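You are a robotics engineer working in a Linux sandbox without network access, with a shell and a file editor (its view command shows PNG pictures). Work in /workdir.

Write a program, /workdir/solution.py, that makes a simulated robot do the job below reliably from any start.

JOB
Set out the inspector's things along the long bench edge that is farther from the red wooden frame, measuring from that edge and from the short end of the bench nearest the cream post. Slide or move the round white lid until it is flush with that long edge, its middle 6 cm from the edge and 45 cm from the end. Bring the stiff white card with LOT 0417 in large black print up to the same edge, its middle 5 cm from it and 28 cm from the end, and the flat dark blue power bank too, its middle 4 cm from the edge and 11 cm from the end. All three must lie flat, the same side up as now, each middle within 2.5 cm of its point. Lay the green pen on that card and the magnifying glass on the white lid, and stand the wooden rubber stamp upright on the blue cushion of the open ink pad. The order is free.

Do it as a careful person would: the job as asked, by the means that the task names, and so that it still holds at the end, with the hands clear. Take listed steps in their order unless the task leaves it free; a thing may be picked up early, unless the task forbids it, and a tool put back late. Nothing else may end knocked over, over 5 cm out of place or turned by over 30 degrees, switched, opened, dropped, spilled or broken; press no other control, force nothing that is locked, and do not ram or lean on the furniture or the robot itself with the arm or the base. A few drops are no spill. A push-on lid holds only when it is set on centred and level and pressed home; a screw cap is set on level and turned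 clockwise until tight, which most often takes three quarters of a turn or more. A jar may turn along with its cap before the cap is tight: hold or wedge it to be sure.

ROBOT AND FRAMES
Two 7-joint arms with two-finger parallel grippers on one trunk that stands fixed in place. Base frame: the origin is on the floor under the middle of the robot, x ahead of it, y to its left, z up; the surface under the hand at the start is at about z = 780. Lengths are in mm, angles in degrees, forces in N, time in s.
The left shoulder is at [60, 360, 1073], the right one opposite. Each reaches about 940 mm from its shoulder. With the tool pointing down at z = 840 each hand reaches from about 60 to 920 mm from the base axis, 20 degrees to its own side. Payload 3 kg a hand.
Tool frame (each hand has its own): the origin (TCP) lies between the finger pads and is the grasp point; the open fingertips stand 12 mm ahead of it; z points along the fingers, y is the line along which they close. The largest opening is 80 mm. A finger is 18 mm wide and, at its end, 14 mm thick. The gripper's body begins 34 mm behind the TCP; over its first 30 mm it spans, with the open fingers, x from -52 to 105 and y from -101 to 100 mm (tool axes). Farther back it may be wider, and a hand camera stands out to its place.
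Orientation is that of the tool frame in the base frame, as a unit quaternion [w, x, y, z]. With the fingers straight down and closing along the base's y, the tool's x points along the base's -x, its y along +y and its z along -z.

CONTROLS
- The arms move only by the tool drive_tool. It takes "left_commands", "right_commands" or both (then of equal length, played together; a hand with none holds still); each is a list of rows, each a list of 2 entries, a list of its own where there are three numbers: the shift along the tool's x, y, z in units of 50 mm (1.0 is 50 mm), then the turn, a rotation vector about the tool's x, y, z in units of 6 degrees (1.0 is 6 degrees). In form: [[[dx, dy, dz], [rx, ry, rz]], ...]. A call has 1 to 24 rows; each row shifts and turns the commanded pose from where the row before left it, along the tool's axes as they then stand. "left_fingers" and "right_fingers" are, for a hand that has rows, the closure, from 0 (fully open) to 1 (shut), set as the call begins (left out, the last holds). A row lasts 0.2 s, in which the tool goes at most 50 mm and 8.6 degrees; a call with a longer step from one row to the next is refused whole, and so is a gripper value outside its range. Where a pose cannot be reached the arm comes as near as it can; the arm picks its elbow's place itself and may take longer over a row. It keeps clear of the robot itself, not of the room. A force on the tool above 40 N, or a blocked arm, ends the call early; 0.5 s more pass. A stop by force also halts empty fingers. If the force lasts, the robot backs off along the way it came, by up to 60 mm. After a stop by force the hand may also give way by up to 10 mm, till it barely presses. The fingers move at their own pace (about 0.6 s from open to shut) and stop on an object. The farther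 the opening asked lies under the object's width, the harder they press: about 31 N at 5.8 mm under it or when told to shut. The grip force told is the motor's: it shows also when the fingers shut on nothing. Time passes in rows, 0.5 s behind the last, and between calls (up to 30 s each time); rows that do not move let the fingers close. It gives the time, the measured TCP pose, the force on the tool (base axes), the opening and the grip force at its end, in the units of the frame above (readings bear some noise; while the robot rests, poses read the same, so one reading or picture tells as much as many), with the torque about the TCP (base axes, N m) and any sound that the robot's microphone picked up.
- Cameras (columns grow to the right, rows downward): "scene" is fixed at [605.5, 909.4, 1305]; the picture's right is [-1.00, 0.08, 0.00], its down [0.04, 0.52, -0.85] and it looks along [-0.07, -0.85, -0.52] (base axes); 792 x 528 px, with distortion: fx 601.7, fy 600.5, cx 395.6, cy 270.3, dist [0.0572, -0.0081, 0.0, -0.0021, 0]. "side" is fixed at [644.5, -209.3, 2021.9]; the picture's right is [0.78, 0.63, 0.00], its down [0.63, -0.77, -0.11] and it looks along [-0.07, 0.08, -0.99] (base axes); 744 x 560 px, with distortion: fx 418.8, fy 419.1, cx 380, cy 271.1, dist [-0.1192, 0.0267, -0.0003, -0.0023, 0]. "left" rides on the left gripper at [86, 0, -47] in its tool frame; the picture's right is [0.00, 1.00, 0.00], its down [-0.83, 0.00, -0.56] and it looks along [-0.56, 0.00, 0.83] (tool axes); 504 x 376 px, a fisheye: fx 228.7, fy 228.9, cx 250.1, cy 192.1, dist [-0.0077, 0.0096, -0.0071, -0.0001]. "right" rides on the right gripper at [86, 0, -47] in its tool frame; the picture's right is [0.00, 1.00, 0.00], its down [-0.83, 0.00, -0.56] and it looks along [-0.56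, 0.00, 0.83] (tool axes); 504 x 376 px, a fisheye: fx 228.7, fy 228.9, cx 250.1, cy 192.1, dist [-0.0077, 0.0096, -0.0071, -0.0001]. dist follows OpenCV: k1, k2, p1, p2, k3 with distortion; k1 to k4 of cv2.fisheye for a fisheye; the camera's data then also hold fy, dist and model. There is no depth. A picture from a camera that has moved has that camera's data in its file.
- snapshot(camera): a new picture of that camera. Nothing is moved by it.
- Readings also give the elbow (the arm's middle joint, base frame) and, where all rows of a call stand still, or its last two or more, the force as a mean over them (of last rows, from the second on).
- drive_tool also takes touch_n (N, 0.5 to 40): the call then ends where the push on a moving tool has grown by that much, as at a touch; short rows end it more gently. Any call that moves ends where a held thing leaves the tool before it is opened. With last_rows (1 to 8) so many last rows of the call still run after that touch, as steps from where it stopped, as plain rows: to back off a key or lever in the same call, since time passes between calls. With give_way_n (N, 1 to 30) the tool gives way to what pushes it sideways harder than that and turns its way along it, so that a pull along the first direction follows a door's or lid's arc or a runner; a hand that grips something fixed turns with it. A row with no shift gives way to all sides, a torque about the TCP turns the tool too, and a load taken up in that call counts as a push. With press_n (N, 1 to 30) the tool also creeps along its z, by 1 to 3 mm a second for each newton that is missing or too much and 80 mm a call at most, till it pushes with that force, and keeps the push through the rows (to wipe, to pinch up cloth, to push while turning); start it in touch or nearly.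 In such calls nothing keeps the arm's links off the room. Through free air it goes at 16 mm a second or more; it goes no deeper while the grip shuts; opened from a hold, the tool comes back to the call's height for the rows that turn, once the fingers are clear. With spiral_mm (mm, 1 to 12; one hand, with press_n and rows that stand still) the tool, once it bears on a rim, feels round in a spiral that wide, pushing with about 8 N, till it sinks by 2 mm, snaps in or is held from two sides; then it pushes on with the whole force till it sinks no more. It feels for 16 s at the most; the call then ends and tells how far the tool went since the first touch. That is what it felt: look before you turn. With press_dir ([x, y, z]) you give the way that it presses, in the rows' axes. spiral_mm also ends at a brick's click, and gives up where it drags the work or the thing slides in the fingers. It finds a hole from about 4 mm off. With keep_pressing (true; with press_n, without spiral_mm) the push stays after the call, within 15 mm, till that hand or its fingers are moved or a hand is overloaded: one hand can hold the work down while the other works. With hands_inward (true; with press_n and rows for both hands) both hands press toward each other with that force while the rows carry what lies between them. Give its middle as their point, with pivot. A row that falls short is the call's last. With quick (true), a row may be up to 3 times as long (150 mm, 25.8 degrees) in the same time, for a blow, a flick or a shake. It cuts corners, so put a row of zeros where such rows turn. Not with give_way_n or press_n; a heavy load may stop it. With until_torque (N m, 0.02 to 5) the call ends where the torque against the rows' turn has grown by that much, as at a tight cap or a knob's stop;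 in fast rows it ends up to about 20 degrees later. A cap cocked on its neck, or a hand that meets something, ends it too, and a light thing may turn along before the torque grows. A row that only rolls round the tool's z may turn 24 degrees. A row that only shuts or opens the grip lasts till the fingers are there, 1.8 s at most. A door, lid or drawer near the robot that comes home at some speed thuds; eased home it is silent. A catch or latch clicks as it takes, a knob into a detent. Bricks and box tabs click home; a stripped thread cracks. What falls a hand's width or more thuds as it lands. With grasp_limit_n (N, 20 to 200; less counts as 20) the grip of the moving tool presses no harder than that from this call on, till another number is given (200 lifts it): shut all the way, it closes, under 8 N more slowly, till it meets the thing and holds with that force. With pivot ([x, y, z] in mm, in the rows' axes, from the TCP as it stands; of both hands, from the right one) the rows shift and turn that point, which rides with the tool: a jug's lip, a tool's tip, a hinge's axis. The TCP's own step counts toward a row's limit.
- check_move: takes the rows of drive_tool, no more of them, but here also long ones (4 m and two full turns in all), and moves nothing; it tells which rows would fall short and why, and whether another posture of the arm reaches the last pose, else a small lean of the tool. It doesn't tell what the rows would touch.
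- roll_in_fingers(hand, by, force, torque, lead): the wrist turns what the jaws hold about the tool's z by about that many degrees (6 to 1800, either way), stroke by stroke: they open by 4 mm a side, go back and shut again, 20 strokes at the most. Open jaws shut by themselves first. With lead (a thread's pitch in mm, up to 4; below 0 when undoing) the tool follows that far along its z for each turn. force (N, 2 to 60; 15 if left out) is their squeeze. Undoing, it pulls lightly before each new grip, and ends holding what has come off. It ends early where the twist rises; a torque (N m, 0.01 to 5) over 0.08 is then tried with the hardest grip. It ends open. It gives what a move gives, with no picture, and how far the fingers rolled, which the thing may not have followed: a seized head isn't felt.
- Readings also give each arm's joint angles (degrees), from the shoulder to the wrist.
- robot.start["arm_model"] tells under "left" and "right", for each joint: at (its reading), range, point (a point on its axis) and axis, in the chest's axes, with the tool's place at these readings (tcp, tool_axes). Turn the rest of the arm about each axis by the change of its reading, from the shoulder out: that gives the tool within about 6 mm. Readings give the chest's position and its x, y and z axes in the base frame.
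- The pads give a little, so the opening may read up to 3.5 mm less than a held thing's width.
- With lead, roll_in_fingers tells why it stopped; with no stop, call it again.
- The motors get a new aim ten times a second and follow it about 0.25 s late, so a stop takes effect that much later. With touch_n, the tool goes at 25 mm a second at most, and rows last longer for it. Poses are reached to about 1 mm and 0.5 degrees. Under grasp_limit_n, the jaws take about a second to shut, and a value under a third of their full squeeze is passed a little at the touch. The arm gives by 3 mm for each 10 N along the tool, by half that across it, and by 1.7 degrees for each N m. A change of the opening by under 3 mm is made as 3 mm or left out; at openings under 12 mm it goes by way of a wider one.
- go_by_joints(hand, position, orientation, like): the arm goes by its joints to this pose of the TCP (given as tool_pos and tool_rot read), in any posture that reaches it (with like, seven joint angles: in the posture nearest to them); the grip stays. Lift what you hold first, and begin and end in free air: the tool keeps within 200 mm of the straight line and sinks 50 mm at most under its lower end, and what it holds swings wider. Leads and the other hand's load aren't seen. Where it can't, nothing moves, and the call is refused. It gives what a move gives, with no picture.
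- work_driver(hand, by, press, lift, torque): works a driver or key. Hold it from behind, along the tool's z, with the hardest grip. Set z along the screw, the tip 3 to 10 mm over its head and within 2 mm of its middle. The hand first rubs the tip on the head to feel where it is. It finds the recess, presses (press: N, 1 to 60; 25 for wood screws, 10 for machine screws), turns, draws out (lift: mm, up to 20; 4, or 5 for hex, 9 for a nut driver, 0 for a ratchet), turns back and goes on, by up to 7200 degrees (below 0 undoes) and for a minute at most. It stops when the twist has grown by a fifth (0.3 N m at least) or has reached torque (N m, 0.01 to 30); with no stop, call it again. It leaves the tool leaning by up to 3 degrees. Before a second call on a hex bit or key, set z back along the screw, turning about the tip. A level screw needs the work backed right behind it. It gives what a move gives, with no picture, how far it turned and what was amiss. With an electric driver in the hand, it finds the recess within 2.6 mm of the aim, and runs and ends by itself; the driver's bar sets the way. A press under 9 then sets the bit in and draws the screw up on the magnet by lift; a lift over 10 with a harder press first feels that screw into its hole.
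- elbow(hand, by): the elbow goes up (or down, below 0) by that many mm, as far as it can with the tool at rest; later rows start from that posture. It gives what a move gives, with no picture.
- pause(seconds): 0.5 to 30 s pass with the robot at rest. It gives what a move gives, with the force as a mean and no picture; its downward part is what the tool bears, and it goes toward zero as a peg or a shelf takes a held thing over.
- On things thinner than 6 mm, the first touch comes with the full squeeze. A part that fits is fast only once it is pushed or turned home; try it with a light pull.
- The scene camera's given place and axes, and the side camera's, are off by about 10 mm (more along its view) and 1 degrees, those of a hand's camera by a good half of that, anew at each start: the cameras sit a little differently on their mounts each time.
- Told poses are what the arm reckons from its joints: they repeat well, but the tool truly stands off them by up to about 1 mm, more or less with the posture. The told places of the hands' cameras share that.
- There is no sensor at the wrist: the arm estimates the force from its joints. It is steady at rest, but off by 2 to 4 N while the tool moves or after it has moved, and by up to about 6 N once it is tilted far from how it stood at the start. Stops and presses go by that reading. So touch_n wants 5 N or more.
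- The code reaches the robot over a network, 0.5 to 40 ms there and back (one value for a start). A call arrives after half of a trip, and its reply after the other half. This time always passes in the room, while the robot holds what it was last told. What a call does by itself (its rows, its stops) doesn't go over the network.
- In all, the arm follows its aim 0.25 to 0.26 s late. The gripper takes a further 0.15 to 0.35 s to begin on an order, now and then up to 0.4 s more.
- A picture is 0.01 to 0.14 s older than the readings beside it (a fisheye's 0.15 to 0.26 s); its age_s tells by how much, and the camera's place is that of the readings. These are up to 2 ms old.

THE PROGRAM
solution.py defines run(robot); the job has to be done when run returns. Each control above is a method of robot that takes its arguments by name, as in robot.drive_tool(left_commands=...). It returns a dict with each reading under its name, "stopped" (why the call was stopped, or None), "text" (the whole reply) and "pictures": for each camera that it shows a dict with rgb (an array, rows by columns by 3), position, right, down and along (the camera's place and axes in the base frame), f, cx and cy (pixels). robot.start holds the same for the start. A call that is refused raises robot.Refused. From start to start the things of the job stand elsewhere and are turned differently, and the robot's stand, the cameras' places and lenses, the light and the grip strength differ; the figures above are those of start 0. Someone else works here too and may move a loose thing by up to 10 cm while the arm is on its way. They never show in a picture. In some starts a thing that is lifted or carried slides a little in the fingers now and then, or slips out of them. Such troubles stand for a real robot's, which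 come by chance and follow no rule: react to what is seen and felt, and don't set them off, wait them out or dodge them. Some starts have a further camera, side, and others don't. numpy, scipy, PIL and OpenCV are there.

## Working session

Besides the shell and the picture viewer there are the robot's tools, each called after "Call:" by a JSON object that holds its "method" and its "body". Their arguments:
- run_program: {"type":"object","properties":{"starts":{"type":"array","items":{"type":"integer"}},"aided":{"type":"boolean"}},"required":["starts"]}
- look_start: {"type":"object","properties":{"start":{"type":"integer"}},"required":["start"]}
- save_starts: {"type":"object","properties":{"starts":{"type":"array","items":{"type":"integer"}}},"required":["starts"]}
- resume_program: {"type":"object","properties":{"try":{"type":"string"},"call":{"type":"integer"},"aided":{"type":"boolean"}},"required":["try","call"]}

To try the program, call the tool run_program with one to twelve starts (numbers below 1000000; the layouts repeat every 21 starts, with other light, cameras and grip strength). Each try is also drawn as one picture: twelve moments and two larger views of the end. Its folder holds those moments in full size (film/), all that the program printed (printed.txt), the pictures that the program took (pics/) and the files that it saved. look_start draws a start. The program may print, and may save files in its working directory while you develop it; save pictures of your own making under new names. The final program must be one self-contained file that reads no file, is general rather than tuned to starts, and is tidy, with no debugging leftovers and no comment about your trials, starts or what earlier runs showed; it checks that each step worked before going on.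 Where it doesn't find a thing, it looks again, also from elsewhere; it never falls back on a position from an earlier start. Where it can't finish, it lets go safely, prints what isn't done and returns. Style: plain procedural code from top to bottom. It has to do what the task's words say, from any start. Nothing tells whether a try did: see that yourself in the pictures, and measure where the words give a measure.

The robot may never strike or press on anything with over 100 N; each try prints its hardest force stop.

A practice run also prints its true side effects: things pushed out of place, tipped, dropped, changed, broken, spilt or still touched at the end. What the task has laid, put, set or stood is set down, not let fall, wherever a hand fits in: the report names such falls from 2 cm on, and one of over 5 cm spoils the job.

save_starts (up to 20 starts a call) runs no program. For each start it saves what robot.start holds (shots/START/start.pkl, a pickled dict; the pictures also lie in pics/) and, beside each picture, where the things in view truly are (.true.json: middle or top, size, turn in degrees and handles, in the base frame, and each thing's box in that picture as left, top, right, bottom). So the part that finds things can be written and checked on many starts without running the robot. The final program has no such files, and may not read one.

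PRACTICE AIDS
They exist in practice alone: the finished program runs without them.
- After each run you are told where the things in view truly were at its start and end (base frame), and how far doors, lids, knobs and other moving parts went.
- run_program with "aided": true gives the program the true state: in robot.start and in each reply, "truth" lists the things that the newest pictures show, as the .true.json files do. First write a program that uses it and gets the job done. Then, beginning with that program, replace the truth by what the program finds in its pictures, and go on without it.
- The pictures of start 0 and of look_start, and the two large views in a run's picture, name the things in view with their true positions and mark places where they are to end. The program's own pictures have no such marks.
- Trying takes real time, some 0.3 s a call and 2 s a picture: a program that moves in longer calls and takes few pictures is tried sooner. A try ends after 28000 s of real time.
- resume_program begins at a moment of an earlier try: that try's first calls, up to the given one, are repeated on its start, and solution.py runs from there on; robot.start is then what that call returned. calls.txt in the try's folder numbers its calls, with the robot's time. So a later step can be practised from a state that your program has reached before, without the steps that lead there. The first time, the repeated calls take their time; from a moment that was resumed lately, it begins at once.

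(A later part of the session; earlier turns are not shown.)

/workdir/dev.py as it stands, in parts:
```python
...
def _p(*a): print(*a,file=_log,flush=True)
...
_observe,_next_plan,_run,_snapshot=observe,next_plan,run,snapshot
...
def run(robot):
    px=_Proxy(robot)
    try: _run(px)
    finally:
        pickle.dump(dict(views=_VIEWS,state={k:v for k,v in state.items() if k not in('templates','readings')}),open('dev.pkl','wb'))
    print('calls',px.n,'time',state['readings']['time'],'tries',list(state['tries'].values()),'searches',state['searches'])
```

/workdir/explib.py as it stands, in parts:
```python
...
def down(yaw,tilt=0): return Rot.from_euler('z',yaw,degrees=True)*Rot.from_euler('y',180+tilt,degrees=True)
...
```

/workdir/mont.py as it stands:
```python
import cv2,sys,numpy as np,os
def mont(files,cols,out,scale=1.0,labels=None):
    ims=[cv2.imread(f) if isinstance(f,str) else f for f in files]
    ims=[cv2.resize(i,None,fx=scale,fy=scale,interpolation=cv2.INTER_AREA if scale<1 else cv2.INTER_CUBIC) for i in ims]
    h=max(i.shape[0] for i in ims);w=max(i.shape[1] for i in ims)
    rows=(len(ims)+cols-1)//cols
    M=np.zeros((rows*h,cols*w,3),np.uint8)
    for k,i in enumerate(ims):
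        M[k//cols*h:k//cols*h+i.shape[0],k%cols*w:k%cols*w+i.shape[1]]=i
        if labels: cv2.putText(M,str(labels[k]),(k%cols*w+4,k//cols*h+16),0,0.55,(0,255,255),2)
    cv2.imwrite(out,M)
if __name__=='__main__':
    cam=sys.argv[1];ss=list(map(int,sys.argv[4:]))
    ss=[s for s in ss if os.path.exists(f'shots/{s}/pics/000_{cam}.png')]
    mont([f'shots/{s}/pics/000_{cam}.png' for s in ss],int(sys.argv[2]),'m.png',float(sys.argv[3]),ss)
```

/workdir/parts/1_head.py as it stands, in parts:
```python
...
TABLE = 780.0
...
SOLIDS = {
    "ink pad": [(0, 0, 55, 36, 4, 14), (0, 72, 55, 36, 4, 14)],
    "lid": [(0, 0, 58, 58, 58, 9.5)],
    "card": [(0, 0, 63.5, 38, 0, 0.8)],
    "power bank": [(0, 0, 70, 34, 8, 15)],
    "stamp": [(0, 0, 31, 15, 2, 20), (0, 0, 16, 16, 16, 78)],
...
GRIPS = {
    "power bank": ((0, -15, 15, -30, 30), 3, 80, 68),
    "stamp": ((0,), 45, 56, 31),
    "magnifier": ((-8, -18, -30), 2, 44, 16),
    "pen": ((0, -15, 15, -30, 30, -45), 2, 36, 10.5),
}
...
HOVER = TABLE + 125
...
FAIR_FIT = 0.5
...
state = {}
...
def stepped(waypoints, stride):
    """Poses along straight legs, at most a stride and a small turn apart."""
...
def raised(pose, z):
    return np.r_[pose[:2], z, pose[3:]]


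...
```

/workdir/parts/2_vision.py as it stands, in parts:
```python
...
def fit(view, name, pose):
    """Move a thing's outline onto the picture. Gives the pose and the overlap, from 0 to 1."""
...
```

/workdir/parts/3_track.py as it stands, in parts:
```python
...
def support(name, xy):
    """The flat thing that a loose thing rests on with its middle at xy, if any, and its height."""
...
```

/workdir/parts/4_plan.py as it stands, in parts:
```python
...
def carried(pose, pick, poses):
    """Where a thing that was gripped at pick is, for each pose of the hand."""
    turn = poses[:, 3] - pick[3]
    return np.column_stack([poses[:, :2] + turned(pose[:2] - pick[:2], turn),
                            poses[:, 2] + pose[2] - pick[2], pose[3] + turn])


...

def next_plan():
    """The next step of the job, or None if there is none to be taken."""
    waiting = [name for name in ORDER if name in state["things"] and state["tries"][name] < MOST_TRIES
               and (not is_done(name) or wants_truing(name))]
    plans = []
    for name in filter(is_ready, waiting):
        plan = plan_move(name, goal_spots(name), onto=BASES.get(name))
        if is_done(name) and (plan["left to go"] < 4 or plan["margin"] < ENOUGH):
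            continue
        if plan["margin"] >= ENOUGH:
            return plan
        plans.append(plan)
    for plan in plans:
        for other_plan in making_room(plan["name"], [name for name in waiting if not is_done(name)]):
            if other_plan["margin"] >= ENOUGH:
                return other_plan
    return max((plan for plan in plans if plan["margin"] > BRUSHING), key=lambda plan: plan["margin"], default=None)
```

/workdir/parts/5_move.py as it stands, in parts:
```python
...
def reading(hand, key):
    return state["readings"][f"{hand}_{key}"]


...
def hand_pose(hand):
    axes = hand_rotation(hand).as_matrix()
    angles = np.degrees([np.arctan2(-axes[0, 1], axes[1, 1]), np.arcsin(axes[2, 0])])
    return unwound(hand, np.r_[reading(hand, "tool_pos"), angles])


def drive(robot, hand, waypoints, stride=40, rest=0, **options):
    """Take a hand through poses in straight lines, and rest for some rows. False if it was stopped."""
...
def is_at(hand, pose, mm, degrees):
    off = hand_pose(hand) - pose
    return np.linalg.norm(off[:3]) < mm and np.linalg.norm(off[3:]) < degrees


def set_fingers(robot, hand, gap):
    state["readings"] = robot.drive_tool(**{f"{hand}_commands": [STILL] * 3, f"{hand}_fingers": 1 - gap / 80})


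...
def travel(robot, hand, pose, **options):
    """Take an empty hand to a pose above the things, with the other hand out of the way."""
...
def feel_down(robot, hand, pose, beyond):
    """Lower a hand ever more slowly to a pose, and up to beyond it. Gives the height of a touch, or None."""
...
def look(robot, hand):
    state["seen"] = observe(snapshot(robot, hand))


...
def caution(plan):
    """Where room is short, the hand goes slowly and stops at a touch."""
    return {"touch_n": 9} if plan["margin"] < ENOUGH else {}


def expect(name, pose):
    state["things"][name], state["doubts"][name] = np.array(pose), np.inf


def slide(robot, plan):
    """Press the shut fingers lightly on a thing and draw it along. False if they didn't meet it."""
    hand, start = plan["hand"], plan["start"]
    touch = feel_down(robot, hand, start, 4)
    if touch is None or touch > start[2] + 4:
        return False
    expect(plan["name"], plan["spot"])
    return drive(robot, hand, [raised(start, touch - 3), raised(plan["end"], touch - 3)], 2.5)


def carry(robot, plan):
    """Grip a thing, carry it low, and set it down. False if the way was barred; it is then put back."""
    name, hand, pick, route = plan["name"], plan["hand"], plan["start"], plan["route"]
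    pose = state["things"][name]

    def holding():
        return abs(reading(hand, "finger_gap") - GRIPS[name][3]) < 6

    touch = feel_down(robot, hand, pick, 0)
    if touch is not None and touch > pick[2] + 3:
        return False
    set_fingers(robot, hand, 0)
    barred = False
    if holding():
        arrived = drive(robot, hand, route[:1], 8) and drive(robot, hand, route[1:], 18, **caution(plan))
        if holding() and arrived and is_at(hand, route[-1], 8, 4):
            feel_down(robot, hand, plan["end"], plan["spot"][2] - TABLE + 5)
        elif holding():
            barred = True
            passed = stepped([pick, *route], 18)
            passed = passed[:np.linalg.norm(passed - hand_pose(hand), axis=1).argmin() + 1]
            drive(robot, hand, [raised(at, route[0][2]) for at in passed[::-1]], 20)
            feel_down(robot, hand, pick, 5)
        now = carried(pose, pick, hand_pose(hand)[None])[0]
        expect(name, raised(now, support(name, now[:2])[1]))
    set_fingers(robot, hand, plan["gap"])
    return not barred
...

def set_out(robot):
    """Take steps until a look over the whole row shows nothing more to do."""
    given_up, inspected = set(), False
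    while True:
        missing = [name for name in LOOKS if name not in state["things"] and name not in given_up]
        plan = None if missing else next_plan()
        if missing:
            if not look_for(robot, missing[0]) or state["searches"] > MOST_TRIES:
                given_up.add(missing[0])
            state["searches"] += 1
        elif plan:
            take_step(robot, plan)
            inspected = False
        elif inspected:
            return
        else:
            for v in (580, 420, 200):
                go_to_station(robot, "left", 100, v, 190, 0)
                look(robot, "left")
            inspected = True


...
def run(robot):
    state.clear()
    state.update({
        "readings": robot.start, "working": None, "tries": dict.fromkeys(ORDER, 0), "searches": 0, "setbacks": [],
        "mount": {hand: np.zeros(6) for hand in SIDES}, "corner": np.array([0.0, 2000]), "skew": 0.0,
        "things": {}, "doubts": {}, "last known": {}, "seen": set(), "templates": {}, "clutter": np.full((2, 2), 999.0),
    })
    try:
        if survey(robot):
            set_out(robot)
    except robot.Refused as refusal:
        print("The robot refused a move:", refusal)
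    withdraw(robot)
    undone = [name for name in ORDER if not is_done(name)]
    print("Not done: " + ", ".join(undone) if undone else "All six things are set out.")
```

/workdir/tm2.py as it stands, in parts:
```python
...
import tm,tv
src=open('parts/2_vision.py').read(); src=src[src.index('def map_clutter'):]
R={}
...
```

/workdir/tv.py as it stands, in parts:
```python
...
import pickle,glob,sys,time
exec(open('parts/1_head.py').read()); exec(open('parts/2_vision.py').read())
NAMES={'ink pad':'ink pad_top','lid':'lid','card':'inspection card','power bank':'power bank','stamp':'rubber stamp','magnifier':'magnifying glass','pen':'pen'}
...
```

```bash
cd /workdir && python3 - <<'EOF'
def sub(f,a,b):
    s=open(f).read(); assert s.count(a)==1,(f,a,s.count(a)); open(f,'w').write(s.replace(a,b))
H,V,T,P,M=['parts/'+x for x in('1_head.py','2_vision.py','3_track.py','4_plan.py','5_move.py')]
s=open(M).read(); a=s.index('def expect('); b=s.index('def set_out(')
s=s[:a]+'''def expect(name, pose):
    state["things"][name], state["doubts"][name] = np.array(pose), np.inf


def still_there(robot, hand, name):
    """Take a last look from close by, and forget a thing that has gone. No place is doubted twice."""
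    known = state["things"][name]
    pose, overlap = fit(snapshot(robot, hand), name, known)
    if overlap > FAIR_FIT and np.linalg.norm(pose[:2] - known[:2]) < 10:
        return True
    if any(np.linalg.norm(place - known[:2]) < 8 for place in state["doubted"]):
        return True
    state["doubted"].append(known[:2])
    state["last known"][name] = state["things"].pop(name)
    return False


def slide(robot, plan):
    """Press the shut fingers lightly on a thing and draw it along. False if they didn't meet it."""
    hand, start = plan["hand"], plan["start"]
    touch = feel_down(robot, hand, start, 4)
    if touch is None or touch > start[2] + 4:
        return False
    expect(plan["name"], plan["spot"])
    return drive(robot, hand, [raised(start, touch - 3), raised(plan["end"], touch - 3)], 2.5)


def carry(robot, plan):
    """Grip a thing, carry it low, and set it down. False if the way was barred; it is then put back."""
    name, hand, pick, route = plan["name"], plan["hand"], plan["start"], plan["route"]
    pose, base = state["things"][name], support(name, plan["spot"][:2])[0]

    def holding():
        return abs(reading(hand, "finger_gap") - GRIPS[name][3]) < 6

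    def where_held():
        return carried(pose, pick, hand_pose(hand)[None])[0]

    touch = feel_down(robot, hand, pick, 0)
    if touch is not None and touch > pick[2] + 3:
        return False
    set_fingers(robot, hand, 0)
    barred = False
    if holding():
        moved = drive(robot, hand, route[:1], 8) and drive(robot, hand, route[1:], 18, rest=1, **caution(plan))
        expect(name, where_held())
        barred = holding() and not (moved and is_at(hand, route[-1], 8, 4))
        if holding() and not barred and (base is None or still_there(robot, hand, base)):
            feel_down(robot, hand, plan["end"], plan["spot"][2] - TABLE + 5)
        elif holding():
            passed = stepped([pick, *route], 18)
            passed = passed[:np.linalg.norm(passed - hand_pose(hand), axis=1).argmin() + 1]
            drive(robot, hand, [raised(at, route[0][2]) for at in passed[::-1]], 20)
            feel_down(robot, hand, pick, 5)
        expect(name, raised(where_held(), support(name, where_held()[:2])[1]))
    set_fingers(robot, hand, plan["gap"])
    return not barred


def take_step(robot, plan):
    """Carry out a plan if its thing has just been seen from above; else go there first. Then look."""
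    name, hand, above = plan["name"], plan["hand"], raised(plan["start"], HOVER)
    checked = name in state["seen"] and is_at(hand, above, 30 if name in GRIPS else 120, 35)
    smooth = travel(robot, hand, above, **{f"{hand}_fingers": 1 - plan["gap"] / 80}, **caution(plan))
    state["tries"][name] += 1
    if checked and smooth:
        top = state["things"][name][2] + max(box[5] for box in SOLIDS[name])
        smooth = drive(robot, hand, [raised(above, top + 32)], 20, touch_n=9)
        if smooth and still_there(robot, hand, name):
            smooth = (carry if name in GRIPS else slide)(robot, plan)
        where = state["things"].get(name, above)[:2]
        travel(robot, hand, np.r_[where, HOVER, hand_pose(hand)[3:]])
    if not smooth:
        state["setbacks"].append((hand, plan["start"]))
    look(robot, hand)


'''+s[b:]
open(M,'w').write(s)
sub(M,'''"searches": 0, "setbacks": [],
''','''"searches": 0,
        "setbacks": [], "doubted": [],
''')
s=open('dev.py').read()
s=s.replace("def next_plan():",'''_still=still_there; _CLOSE=[]
def snapshot(robot,hand):
    state['lastview']=_snapshot(robot,hand); return state['lastview']
def still_there(robot,hand,name):
    before={n:p.copy() for n,p in state['things'].items()}; r=_still(robot,hand,name); v=state['lastview']
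    _VIEWS.append(dict(view={k:v[k] for k in('hand','picture','tcp','tool','gap')},before=before,truth=dict(_T),close=name))
    p,sc=fit(v,name,before[name])
    _p(f'  close#{len(_VIEWS)-1} {name} {r} score {sc:.2f} shift {np.linalg.norm((p-before[name])[:2]):.1f} true {np.linalg.norm(_T[name][:2]-before[name][:2]) if name in _T else 0:.1f}')
    return r
def next_plan():''').replace("'templates','readings'","'templates','readings','lastview'")
open('dev.py','w').write(s)
EOF
python3 build.py dev
```

```text
1087 lines
```

Call:
{"method": "run_program", "body": {"starts": [50,51,52,53,54,55,56,57], "aided": true}}

```text
start 50: the program ran to its end; ended at 412 s after 204 calls; force stops 0; side effects: none; picture: runs/019_start50/film.png
truly, at the start (base frame, mm): lid middle [600.0, 140.0, 785.0], turned 90.0 degrees; bare bench strip top [530.0, -70.0, 780.0], turned 90.0 degrees; inspection card middle [474.0, 415.0, 780.0], turned 90.0 degrees; power bank middle [618.0, 319.0, 787.0], turned 90.0 degrees; pen middle [455.0, -174.0, 785.0], turned 165.0 degrees; magnifying glass middle [592.0, -349.0, 789.0], turned -123.0 degrees; rubber stamp middle [610.0, -166.0, 819.0], turned -174.0 degrees; ink pad top [636.0, -10.0, 794.0], turned 90.0 degrees; green-slip bag middle [735.0, -3.0, 895.0], turned 90.0 degrees; steel bowl middle [780.0, -210.0, 809.0], turned 90.0 degrees; rejected pin middle [766.0, -210.0, 788.0], turned 84.0 degrees; rejected pin middle [780.0, -208.0, 788.0], turned -85.0 degrees; ink pad middle [600.0, -10.0, 788.0], turned 90.0 degrees; rejected pin middle [794.0, -213.0, 788.0], turned 98.0 degrees; large pin bag middle [824.0, -409.0, 910.0], turned 90.0 degrees; blue-slip bag middle [735.0, 161.0, 910.0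], turned 90.0 degrees
truly, at the end (base frame, mm): lid middle [464.0, 99.0, 785.0], turned 89.0 degrees; bare bench strip top [530.0, -70.0, 780.0], turned 90.0 degrees; inspection card middle [452.0, 272.0, 780.0], turned 91.0 degrees; power bank middle [440.0, 444.0, 787.0], turned 90.0 degrees; pen middle [455.0, 273.0, 786.0], turned 91.0 degrees; magnifying glass middle [468.0, 105.0, 798.0], turned -120.0 degrees; rubber stamp middle [629.0, -17.0, 833.0], turned -94.0 degrees; ink pad top [636.0, -10.0, 794.0], turned 90.0 degrees; stud bag middle [517.0, -847.0, 880.0], turned 90.0 degrees
truly, parts that move: fan rotor turns from 0 (shut) to 360 (open) degrees: -0 at the start, -0 to -0 on the way, -0 at the end
All six things are set out.
calls 204 time 411.6 tries [7, 4, 4, 2, 2, 2] searches 0

start 51: the program ran to its end; ended at 328 s after 160 calls; force stops 0; side effects: none; picture: runs/019_start51/film.png
truly, at the start (base frame, mm): lid middle [550.0, 90.0, 785.0], turned 90.0 degrees; bare bench strip top [480.0, -120.0, 780.0], turned 90.0 degrees; inspection card middle [424.0, 320.0, 780.0], turned 90.0 degrees; power bank middle [607.0, 310.0, 787.0], turned 90.0 degrees; pen middle [390.0, -130.0, 785.0], turned 90.0 degrees; magnifying glass middle [435.0, -508.0, 789.0], turned -51.0 degrees; rubber stamp middle [581.0, -333.0, 819.0], turned 26.0 degrees; ink pad top [507.0, -118.0, 794.0], turned -5.0 degrees; green-slip bag middle [685.0, -53.0, 895.0], turned 90.0 degrees; steel bowl middle [730.0, -260.0, 809.0], turned 90.0 degrees; rejected pin middle [716.0, -260.0, 788.0], turned 84.0 degrees; rejected pin middle [730.0, -258.0, 788.0], turned -85.0 degrees; rejected pin middle [744.0, -263.0, 788.0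], turned 98.0 degrees; ink pad middle [510.0, -82.0, 788.0], turned -5.0 degrees; blue-slip bag middle [685.0, 111.0, 910.0], turned 90.0 degrees; large pin bag middle [774.0, -459.0, 910.0], turned 90.0 degrees
truly, at the end (base frame, mm): lid middle [412.0, 49.0, 785.0], turned 92.0 degrees; bare bench strip top [480.0, -120.0, 780.0], turned 90.0 degrees; inspection card middle [399.0, 219.0, 780.0], turned 90.0 degrees; power bank middle [391.0, 388.0, 787.0], turned 90.0 degrees; pen middle [402.0, 222.0, 786.0], turned 90.0 degrees; magnifying glass middle [408.0, 41.0, 798.0], turned 60.0 degrees; rubber stamp middle [506.0, -117.0, 833.0], turned -1.0 degrees; ink pad top [507.0, -118.0, 794.0], turned -5.0 degrees; stud bag middle [467.0, -897.0, 880.0], turned 90.0 degrees; collar bag middle [667.0, -699.0, 815.0], turned 90.0 degrees; blue rag middle [679.0, -721.0, 813.0], its own corners [[742.0, -817.0, 783.0], [767.0, -658.0, 781.0], [630.0, -631.0, 796.0], [592.0, -778.0, 782.0]], 68% lying open
truly, parts that move: fan rotor turns from 0 (shut) to 360 (open) degrees: -0 at the start, -0 to -0 on the way, -0 at the end
All six things are set out.
calls 160 time 328.2 tries [4, 2, 4, 2, 2, 2] searches 0

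start 52: the program ran to its end; ended at 382 s after 181 calls; force stops 0; side effects: none; picture: runs/019_start52/film.png
truly, at the start (base frame, mm): lid middle [550.0, 40.0, 785.0], turned 90.0 degrees; bare bench strip top [480.0, -170.0, 780.0], turned 90.0 degrees; inspection card middle [431.0, 376.0, 780.0], turned 90.0 degrees; power bank middle [564.0, 389.0, 787.0], turned 90.0 degrees; pen middle [418.0, -203.0, 785.0], turned 8.0 degrees; magnifying glass middle [551.0, -474.0, 789.0], turned -162.0 degrees; rubber stamp middle [604.0, -238.0, 819.0], turned 116.0 degrees; ink pad top [586.0, -110.0, 794.0], turned 90.0 degrees; green-slip bag middle [685.0, -102.0, 895.0], turned 90.0 degrees; ink pad middle [550.0, -110.0, 788.0], turned 90.0 degrees; steel bowl middle [730.0, -310.0, 809.0], turned 90.0 degrees; rejected pin middle [716.0, -310.0, 788.0], turned 84.0 degrees; rejected pin middle [730.0, -308.0, 788.0], turned -85.0 degrees; rejected pin middle [744.0, -313.0, 788.0], turned 98.0 degrees; blue-slip bag middle [685.0, 62.0, 910.0], turned 90.0 degrees; large pin bag middle [775.0, -508.0, 910.0], turned 90.0 degrees
truly, at the end (base frame, mm): lid middle [412.0, -2.0, 785.0], turned 92.0 degrees; bare bench strip top [480.0, -170.0, 780.0], turned 90.0 degrees; inspection card middle [400.0, 169.0, 780.0], turned 91.0 degrees; power bank middle [390.0, 341.0, 787.0], turned 90.0 degrees; pen middle [403.0, 165.0, 786.0], turned 91.0 degrees; magnifying glass middle [413.0, 4.0, 798.0], turned -105.0 degrees; rubber stamp middle [583.0, -111.0, 833.0], turned 90.0 degrees; ink pad top [586.0, -110.0, 794.0], turned 90.0 degrees; stud bag middle [468.0, -947.0, 880.0], turned 90.0 degrees
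All six things are set out.
calls 181 time 382.4 tries [5, 2, 5, 2, 2, 2] searches 0

start 53: the program ran to its end; ended at 450 s after 221 calls; force stops 0; side effects: none; picture: runs/019_start53/film.png
truly, at the start (base frame, mm): lid middle [550.0, 90.0, 785.0], turned 90.0 degrees; bare bench strip top [480.0, -120.0, 780.0], turned 90.0 degrees; inspection card middle [408.0, 389.0, 780.0], turned 90.0 degrees; power bank middle [540.0, 429.0, 787.0], turned 90.0 degrees; pen middle [363.0, -121.0, 785.0], turned -89.0 degrees; magnifying glass middle [466.0, -241.0, 789.0], turned -92.0 degrees; rubber stamp middle [615.0, -347.0, 819.0], turned -81.0 degrees; ink pad top [490.0, -42.0, 794.0], turned -94.0 degrees; green-slip bag middle [685.0, -52.0, 895.0], turned 90.0 degrees; steel bowl middle [730.0, -260.0, 809.0], turned 90.0 degrees; rejected pin middle [716.0, -260.0, 788.0], turned 84.0 degrees; rejected pin middle [730.0, -258.0, 788.0], turned -85.0 degrees; ink pad middle [526.0, -45.0, 788.0], turned -94.0 degrees; rejected pin middle [744.0, -263.0, 788.0], turned 98.0 degrees; blue-slip bag middle [685.0, 112.0, 910.0], turned 90.0 degrees; black desk fan plug middle [844.0, 255.0, 915.0], turned 90.0 degrees
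truly, at the end (base frame, mm): lid middle [415.0, 62.0, 785.0], turned 87.0 degrees; bare bench strip top [480.0, -120.0, 780.0], turned 90.0 degrees; inspection card middle [402.0, 217.0, 780.0], turned 90.0 degrees; power bank middle [390.0, 387.0, 787.0], turned 90.0 degrees; pen middle [400.0, 219.0, 786.0], turned -90.0 degrees; magnifying glass middle [418.0, 69.0, 798.0], turned -120.0 degrees; rubber stamp middle [487.0, -41.0, 833.0], turned -93.0 degrees; ink pad top [490.0, -42.0, 794.0], turned -94.0 degrees; stud bag middle [468.0, -897.0, 880.0], turned 90.0 degrees; collar bag middle [667.0, -698.0, 815.0], turned 90.0 degrees; blue rag middle [679.0, -720.0, 813.0], its own corners [[742.0, -817.0, 783.0], [767.0, -657.0, 781.0], [630.0, -631.0, 796.0], [592.0, -777.0, 782.0]], 68% lying open
All six things are set out.
calls 221 time 450.3 tries [5, 2, 5, 4, 4, 2] searches 2

start 54: the program ran to its end; ended at 383 s after 188 calls; force stops 0; side effects: none; picture: runs/019_start54/film.png
truly, at the start (base frame, mm): lid middle [600.0, 140.0, 785.0], turned 90.0 degrees; bare bench strip top [530.0, -70.0, 780.0], turned 90.0 degrees; inspection card middle [480.0, 402.0, 780.0], turned 90.0 degrees; power bank middle [641.0, 378.0, 787.0], turned 90.0 degrees; pen middle [440.0, -80.0, 785.0], turned 90.0 degrees; magnifying glass middle [534.0, -397.0, 789.0], turned 43.0 degrees; rubber stamp middle [590.0, -123.0, 819.0], turned 25.0 degrees; ink pad top [617.0, -5.0, 794.0], turned 101.0 degrees; ink pad middle [581.0, -12.0, 788.0], turned 101.0 degrees; green-slip bag middle [735.0, -2.0, 895.0], turned 90.0 degrees; blue-slip bag middle [735.0, 162.0, 910.0], turned 90.0 degrees; rejected pin middle [766.0,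 -210.0, 788.0], turned 84.0 degrees; steel bowl middle [780.0, -210.0, 809.0], turned 90.0 degrees; rejected pin middle [780.0, -208.0, 788.0], turned -85.0 degrees; rejected pin middle [794.0, -213.0, 788.0], turned 98.0 degrees
truly, at the end (base frame, mm): lid middle [464.0, 102.0, 785.0], turned 90.0 degrees; bare bench strip top [530.0, -70.0, 780.0], turned 90.0 degrees; inspection card middle [451.0, 269.0, 780.0], turned 90.0 degrees; power bank middle [439.0, 440.0, 787.0], turned 90.0 degrees; pen middle [451.0, 270.0, 785.0], turned 90.0 degrees; magnifying glass middle [459.0, 95.0, 798.0], turned 60.0 degrees; rubber stamp middle [615.0, -4.0, 833.0], turned -79.0 degrees; ink pad top [617.0, -5.0, 794.0], turned 101.0 degrees; stud bag middle [518.0, -847.0, 880.0], turned 90.0 degrees
truly, parts that move: fan rotor turns from 0 (shut) to 360 (open) degrees: -0 at the start, -0 to -0 on the way, -0 at the end
All six things are set out.
calls 188 time 382.8 tries [6, 2, 6, 2, 2, 2] searches 0

start 55: the program ran to its end; ended at 442 s after 228 calls; force stops 0; side effects: none; picture: runs/019_start55/film.png
truly, at the start (base frame, mm): lid middle [550.0, 90.0, 785.0], turned 90.0 degrees; bare bench strip top [480.0, -120.0, 780.0], turned 90.0 degrees; inspection card middle [421.0, 315.0, 780.0], turned 90.0 degrees; power bank middle [574.0, 254.0, 787.0], turned 90.0 degrees; pen middle [408.0, -111.0, 785.0], turned 77.0 degrees; magnifying glass middle [432.0, -342.0, 789.0], turned 3.0 degrees; rubber stamp middle [568.0, -356.0, 819.0], turned -107.0 degrees; ink pad top [567.0, -106.0, 794.0], turned -176.0 degrees; blue-slip bag middle [685.0, 112.0, 910.0], turned 90.0 degrees; ink pad middle [569.0, -142.0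, 788.0], turned -176.0 degrees; green-slip bag middle [685.0, -52.0, 895.0], turned 90.0 degrees; black desk fan plug middle [844.0, 255.0, 915.0], turned 90.0 degrees; steel bowl middle [730.0, -260.0, 809.0], turned 90.0 degrees; rejected pin middle [716.0, -260.0, 788.0], turned 84.0 degrees; black desk fan cord middle [875.0, 253.0, 813.0]; rejected pin middle [730.0, -258.0, 788.0], turned -85.0 degrees
truly, at the end (base frame, mm): lid middle [413.0, 50.0, 785.0], turned 91.0 degrees; bare bench strip top [480.0, -120.0, 780.0], turned 90.0 degrees; inspection card middle [400.0, 219.0, 780.0], turned 90.0 degrees; power bank middle [392.0, 388.0, 787.0], turned 89.0 degrees; pen middle [402.0, 220.0, 785.0], turned 90.0 degrees; magnifying glass middle [412.0, 44.0, 798.0], turned 60.0 degrees; rubber stamp middle [568.0, -106.0, 833.0], turned 180.0 degrees; ink pad top [567.0, -106.0, 794.0], turned -176.0 degrees; stud bag middle [468.0, -897.0, 880.0], turned 90.0 degrees; collar bag middle [667.0, -698.0, 815.0], turned 90.0 degrees; blue rag middle [679.0, -720.0, 813.0], its own corners [[742.0, -817.0, 783.0], [767.0, -657.0, 781.0], [630.0, -631.0, 796.0], [592.0, -777.0, 782.0]], 68% lying open
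truly, parts that move: fan rotor turns from 0 (shut) to 360 (open) degrees: -0 at the start, -0 to -0 on the way, -0 at the end
All six things are set out.
calls 228 time 441.6 tries [7, 2, 6, 4, 2, 3] searches 1

start 56: the program ran to its end; ended at 431 s after 215 calls; force stops 0; side effects: none; picture: runs/019_start56/film.png
truly, at the start (base frame, mm): lid middle [550.0, 90.0, 785.0], turned 90.0 degrees; bare bench strip top [480.0, -120.0, 780.0], turned 90.0 degrees; inspection card middle [432.0, 288.0, 780.0], turned 90.0 degrees; power bank middle [602.0, 365.0, 787.0], turned 90.0 degrees; pen middle [359.0, -223.0, 785.0], turned -90.0 degrees; magnifying glass middle [439.0, -364.0, 789.0], turned -82.0 degrees; rubber stamp middle [578.0, -248.0, 819.0], turned 109.0 degrees; ink pad top [484.0, -93.0, 794.0], turned -117.0 degrees; green-slip bag middle [685.0, -52.0, 895.0], turned 90.0 degrees; steel bowl middle [730.0, -260.0, 809.0], turned 90.0 degrees; rejected pin middle [716.0, -260.0, 788.0], turned 84.0 degrees; rejected pin middle [730.0, -258.0, 788.0], turned -85.0 degrees; blue-slip bag middle [685.0, 112.0, 910.0], turned 90.0 degrees; rejected pin middle [744.0, -263.0, 788.0], turned 98.0 degrees; large pin bag middle [775.0, -458.0, 910.0], turned 90.0 degrees; ink pad middle [516.0, -110.0, 788.0], turned -117.0 degrees
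truly, at the end (base frame, mm): lid middle [410.0, 49.0, 785.0], turned 91.0 degrees; bare bench strip top [480.0, -120.0, 780.0], turned 90.0 degrees; inspection card middle [400.0, 220.0, 780.0], turned 90.0 degrees; power bank middle [389.0, 389.0, 787.0], turned 89.0 degrees; pen middle [398.0, 222.0, 786.0], turned -90.0 degrees; magnifying glass middle [407.0, 55.0, 798.0], turned -59.0 degrees; rubber stamp middle [481.0, -92.0, 833.0], turned 68.0 degrees; ink pad top [484.0, -93.0, 794.0], turned -117.0 degrees; stud bag middle [468.0, -897.0, 880.0], turned 90.0 degrees; collar bag middle [667.0, -698.0, 815.0], turned 90.0 degrees; blue rag middle [679.0, -720.0, 813.0], its own corners [[742.0, -817.0, 783.0], [767.0, -657.0, 781.0], [630.0, -631.0, 796.0], [592.0, -777.0, 782.0]], 68% lying open
truly, parts that move: fan rotor turns from 0 (shut) to 360 (open) degrees: -0 at the start, -0 to -0 on the way, -0 at the end; fan button slides from 0 (shut) to 2 (open) mm: -0 at the start, -0 to -0 on the way, -0 at the end
All six things are set out.
calls 215 time 430.7 tries [5, 4, 6, 4, 2, 2] searches 2

start 57: the program ran to its end; ended at 445 s after 230 calls; force stops 0; side effects: none; picture: runs/019_start57/film.png
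truly, at the start (base frame, mm): lid middle [750.0, 90.0, 785.0], turned 90.0 degrees; bare bench strip top [680.0, -120.0, 780.0], turned 90.0 degrees; inspection card middle [660.0, 348.0, 780.0], turned 90.0 degrees; power bank middle [788.0, 382.0, 787.0], turned 90.0 degrees; pen middle [601.0, -142.0, 785.0], turned -126.0 degrees; magnifying glass middle [636.0, -359.0, 789.0], turned -78.0 degrees; rubber stamp middle [799.0, -297.0, 819.0], turned -175.0 degrees; ink pad top [758.0, -139.0, 794.0], turned 25.0 degrees; ink pad middle [743.0, -106.0, 788.0], turned 25.0 degrees; green-slip bag middle [885.0, -52.0, 895.0], turned 90.0 degrees; rejected pin middle [916.0, -260.0, 788.0], turned 84.0 degrees; steel bowl middle [930.0, -260.0, 809.0], turned 90.0 degrees; rejected pin middle [930.0, -258.0, 788.0], turned -85.0 degrees; blue-slip bag middle [885.0, 112.0, 910.0], turned 90.0 degrees; rejected pin middle [944.0, -263.0, 788.0], turned 98.0 degrees
truly, at the end (base frame, mm): lid middle [612.0, 50.0, 785.0], turned 90.0 degrees; bare bench strip top [680.0, -120.0, 780.0], turned 90.0 degrees; inspection card middle [601.0, 220.0, 780.0], turned 91.0 degrees; power bank middle [591.0, 389.0, 787.0], turned 90.0 degrees; pen middle [600.0, 223.0, 786.0], turned -88.0 degrees; magnifying glass middle [610.0, 57.0, 798.0], turned -60.0 degrees; rubber stamp middle [757.0, -140.0, 833.0], turned -154.0 degrees; ink pad top [758.0, -139.0, 794.0], turned 25.0 degrees
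truly, parts that move: fan rotor turns from 0 (shut) to 360 (open) degrees: -0 at the start, -0 to -0 on the way, -0 at the end
All six things are set out.
calls 230 time 445.3 tries [11, 2, 7, 2, 2, 2] searches 0
```

```bash
cd /workdir && python3 ev.py 019 | cut -c1-300; python3 - <<'EOF'
import glob,re,collections
R=collections.defaultdict(list)
for f in sorted(glob.glob('runs/019_start*/dev.txt')):
    for m in re.finditer(r'close#(\d+) (.*) (True|False) score (\S+) shift (\S+) true (\S+)',open(f).read()):
        R[m[2]].append((float(m[4]),float(m[5]),float(m[6]),m[3],f[14:16]+','+m[1]))
for n,r in R.items():
    r.sort(); print(n,len(r),'med',r[len(r)//2][0],'maxshift',sorted(x[1] for x in r)[-3:],r[:5])
EOF
grep "PLAN lid\|look.* lid" runs/019_start57/dev.txt | cut -c1-150 | head -24
```

```text
50 OK   411.6   [7, 4, 4, 2, 2, 2]   | 104:power:SLIP
51 OK   328.2   [4, 2, 4, 2, 2, 2]   | 
52 OK   382.4   [5, 2, 5, 2, 2, 2]   | 
53 OK   450.3   [5, 2, 5, 4, 4, 2] searches 2 | miss:card miss:lid
54 OK   382.8   [6, 2, 6, 2, 2, 2]   | 
55 OK   441.6   [7, 2, 6, 4, 2, 3] searches 1 | miss:card 200:stamp:SLIP
56 OK   430.7   [5, 4, 6, 4, 2, 2] searches 2 | moved power bank 90mm -3deg miss:bank miss:card
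57 OK   445.3   [11, 2, 7, 2, 2, 2]   | 
lid 51 med 0.69 maxshift [38.5, 47.3, 66.1] [(0.22, 47.3, 1.6, 'True', '53,36'), (0.25, 38.5, 1.4, 'False', '53,31'), (0.34, 24.7, 1.7, 'True', '57,15'), (0.36, 28.9, 1.5, 'False', '57,13'), (0.37, 13.2, 1.1, 'False', '55,5')]
card 38 med 0.6 maxshift [59.9, 61.2, 61.5] [(0.46, 25.0, 1.3, 'True', '54,22'), (0.46, 29.0, 0.8, 'False', '54,20'), (0.47, 12.9, 0.6, 'False', '56,10'), (0.47, 14.8, 0.6, 'True', '56,12'), (0.52, 2.1, 1.6, 'True', '54,26')]
power bank 10 med 0.86 maxshift [2.6, 2.6, 111.8] [(0.44, 111.8, 91.7, 'False', '56,15'), (0.66, 2.6, 1.7, 'True', '53,17'), (0.81, 1.1, 1.8, 'True', '56,19'), (0.85, 1.8, 1.5, 'True', '57,25'), (0.86, 1.1, 1.7, 'True', '52,15')]
pen 11 med 0.83 maxshift [4.5, 5.0, 5.0] [(0.8, 2.5, 2.2, 'True', '56,27'), (0.81, 1.0, 4.9, 'True', '52,21'), (0.81, 5.0, 2.5, 'True', '53,26'), (0.82, 1.9, 1.1, 'True', '50,26'), (0.82, 5.0, 1.8, 'True', '53,21')]
magnifier 9 med 0.86 maxshift [1.3, 2.0, 3.1] [(0.62, 1.3, 1.4, 'True', '52,25'), (0.73, 1.2, 1.4, 'True', '50,30'), (0.75, 1.0, 1.4, 'True', '56,36'), (0.77, 0.4, 0.6, 'True', '57,41'), (0.86, 3.1, 1.6, 'True', '54,29')]
stamp 9 med 0.9 maxshift [1.1, 1.2, 1.2] [(0.86, 0.3, 1.2, 'True', '57,45'), (0.86, 0.5, 0.9, 'True', '52,29'), (0.87, 0.4, 1.7, 'True', '50,34'), (0.88, 1.1, 1.8, 'True', '56,40'), (0.9, 0.2, 0.7, 'True', '55,42')]
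ink pad 8 med 0.94 maxshift [2.7, 3.0, 3.0] [(0.89, 3.0, 0.7, 'True', '52,30'), (0.93, 1.5, 1.0, 'True', '50,35'), (0.93, 1.9, 2.2, 'True', '53,40'), (0.94, 1.9, 1.9, 'True', '57,46'), (0.94, 2.7, 0.8, 'True', '55,43')]
PLAN lid left m21.2 c3.7 from [212.8 404.8] [21.5  0.   0. ] to [111.6 434.7] [21.5  0.   0. ] spot [143.7 425.2] 0  0.1s
  look#0 lid [200.2 409.3] z0 y0 e[ 1.3 -0.4]
PLAN lid left m20.7 c2.2 from [213.6 405.4] [21.5  0.   0. ] to [112.3 434.8] [21.5  0.   0. ] spot [144.5 425.5] 0  0.1s
  look#2 lid [200.4 408.9] z0 y-0 e[1.5 0.1]
PLAN lid left m20.7 c2.2 from [213.8 404.9] [21.5  0.   0. ] to [112.6 434.6] [21.5  0.   0. ] spot [144.7 425.2] 0  0.1s
  look#4 lid [137.8 431. ] z0 y0 e[ 1.8 -1. ]
PLAN lid left m38.0 c0.2 from [164.9 424.3] [21.5  0.   0. ] to [ 66.8 448.3] [21.5  0.   0. ] spot [ 83.8 444.2] 0  0.1s
  look#6 lid [137.5 430.5] z0 y-0 e[ 1.6 -0.6]
PLAN lid left m38.0 c0.2 from [164.7 423.7] [21.5  0.   0. ] to [ 66.8 448.3] [21.5  0.   0. ] spot [ 83.7 444.1] 0  0.1s
  look#8 lid [104.2 439.6] z0 y-0 e[ 1.3 -0.6]
PLAN lid left m37.9 c0.2 from [119.6 436. ] [21.5  0.   0. ] to [ 63.4 449.2] [21.5  0.   0. ] spot [ 73.3 446.9] 0  0.1s
  look#10 lid [104.2 439.2] z0 y-0 e[ 1.3 -0.2]
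PLAN lid left m37.9 c0.2 from [119.6 435.4] [21.5  0.   0. ] to [ 63.4 449.2] [21.5  0.   0. ] spot [ 73.3 446.8] 0  0.1s
  look#12 lid [ 75.4 447.1] z0 y0 e[ 1.5 -0.1]
PLAN lid left m37.8 c0.3 from [ 80.8 446.1] [21.5  0.   0. ] to [ 60.6 449.9] [21.5  0.   0. ] spot [ 64.3 449.2] 0  0.0s
  look#14 lid [ 75.6 447.4] z0 y0 e[ 1.7 -0.5]
PLAN lid left m37.8 c0.2 from [ 81.  446.6] [21.5  0.   0. ] to [ 60.6 449.9] [21.5  0.   0. ] spot [ 64.3 449.3] 0  0.1s
  look#16 lid [ 67.  448.4] z0 y-0 e[ 1.1 -0.4]
PLAN lid left m37.8 c0.3 from [ 69.5 447.8] [21.5 -0.   0. ] to [ 59.7 450.1] [21.5 -0.   0. ] spot [ 61.7 449.6] 0  0.0s
  look#18 lid [ 67.  448.1] z0 y-0 e[ 1.1 -0.1]
PLAN lid left m37.8 c0.3 from [ 69.5 447.4] [21.5  0.   0. ] to [ 59.7 450.1] [21.5  0.   0. ] spot [ 61.7 449.5] 0  0.0s
  look#20 lid [ 61.8 448.9] z0 y-0 e[0.9 0.1]
  look#43 lid [ 60.7 449.8] z0 y0 e[-0.2 -0.8]; magnifier [ 58.2 442. ] z10 y300 e[-0.7  0. ]
  look#49 lid [ 62.2 450.4] z0 y0 e[ 1.3 -1.4]; magnifier [ 58. 440.] z10 y300 e[-1.  2.]
```

```bash
cd /workdir && python3 rv.py 019,53,36,lid 019,53,31,lid 019,57,15,lid 019,55,5,lid 019,54,22,card 019,56,10,card 019,54,26,card 019,56,15,bank; grep -A12 "200 t" runs/019_start55/dev.txt | cut -c1-170 | head -8; grep -B5 "200 t" runs/019_start55/dev.txt | cut -c1-170
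```

```text
    200 t397 r n15  [ 569.2 -298.4  870.2] F [ 0.3 -0.5 -1.6] gap 0.0 q7 -41.9 STOP stopped in row 5 (right hand): the held thing left the tool; the commanded pose is now
    201 t399 r n3 {'right_fingers': 0.30000000000000004} [ 569.5 -300.   870.5] F [-0.2  0.   0.1] gap 55.6 q7 -42.0  
    202 t400 r n4  [ 569.1 -300.6  905.1] F [-1.8  1.7 -0.5] gap 55.6 q7 -41.1  
    203 t401 r n3  [ 568.9 -298.4  905. ] F [-1.5  1.3 -1.4] gap 55.6 q7 -40.9  
  look#41 stamp [216.2 816. ] z0 y241 e[-0.5  0.4]
PLAN stamp right m16.8 c1.7 from [216.2 816. ] [57.  46.1  0. ] to [217. 604.] [ 71.  -11.5   0. ] spot [217. 604.] 183 ('route', [], 87) 0.5s
    205 t403 r n3 {'right_fingers': 0.30000000000000004} [ 566.5 -317.5  904.9] F [-1.4 -0.2 -0.9] gap 55.6 q7 -43.3  
    206 t404 r n1 {'touch_n': 9} [ 566.5 -317.4  889.6] F [-0.3 -1.7  0.8] gap 55.6 q7 -43.9  
    197 t393 r n7 {'touch_n': 5} [ 567.9 -354.2  836.2] F [-1.2 -0.5 -0.8] gap 56.4 q7 -65.6  
    198 t394 r n3 {'right_fingers': 1.0} [ 567.9 -354.2  836.3] F [-1.1 -0.4 -0.7] gap 30.0 q7 -65.6  
      TRUE stamp [ 568. -356.  819. -107.    1.] -> [ 568. -357.  850. -107.    1.]
    199 t396 r n4  [ 568.7 -355.9  867.3] F [-0.9 -0.1 -1.4] gap 30.0 q7 -64.4  
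      TRUE stamp [ 568. -357.  850. -107.    1.] -> [ 566. -317.  819. -122.    0.]
    200 t397 r n15  [ 569.2 -298.4  870.2] F [ 0.3 -0.5 -1.6] gap 0.0 q7 -41.9 STOP stopped in row 5 (right hand): the held thing left the tool; the commanded pose is now
```

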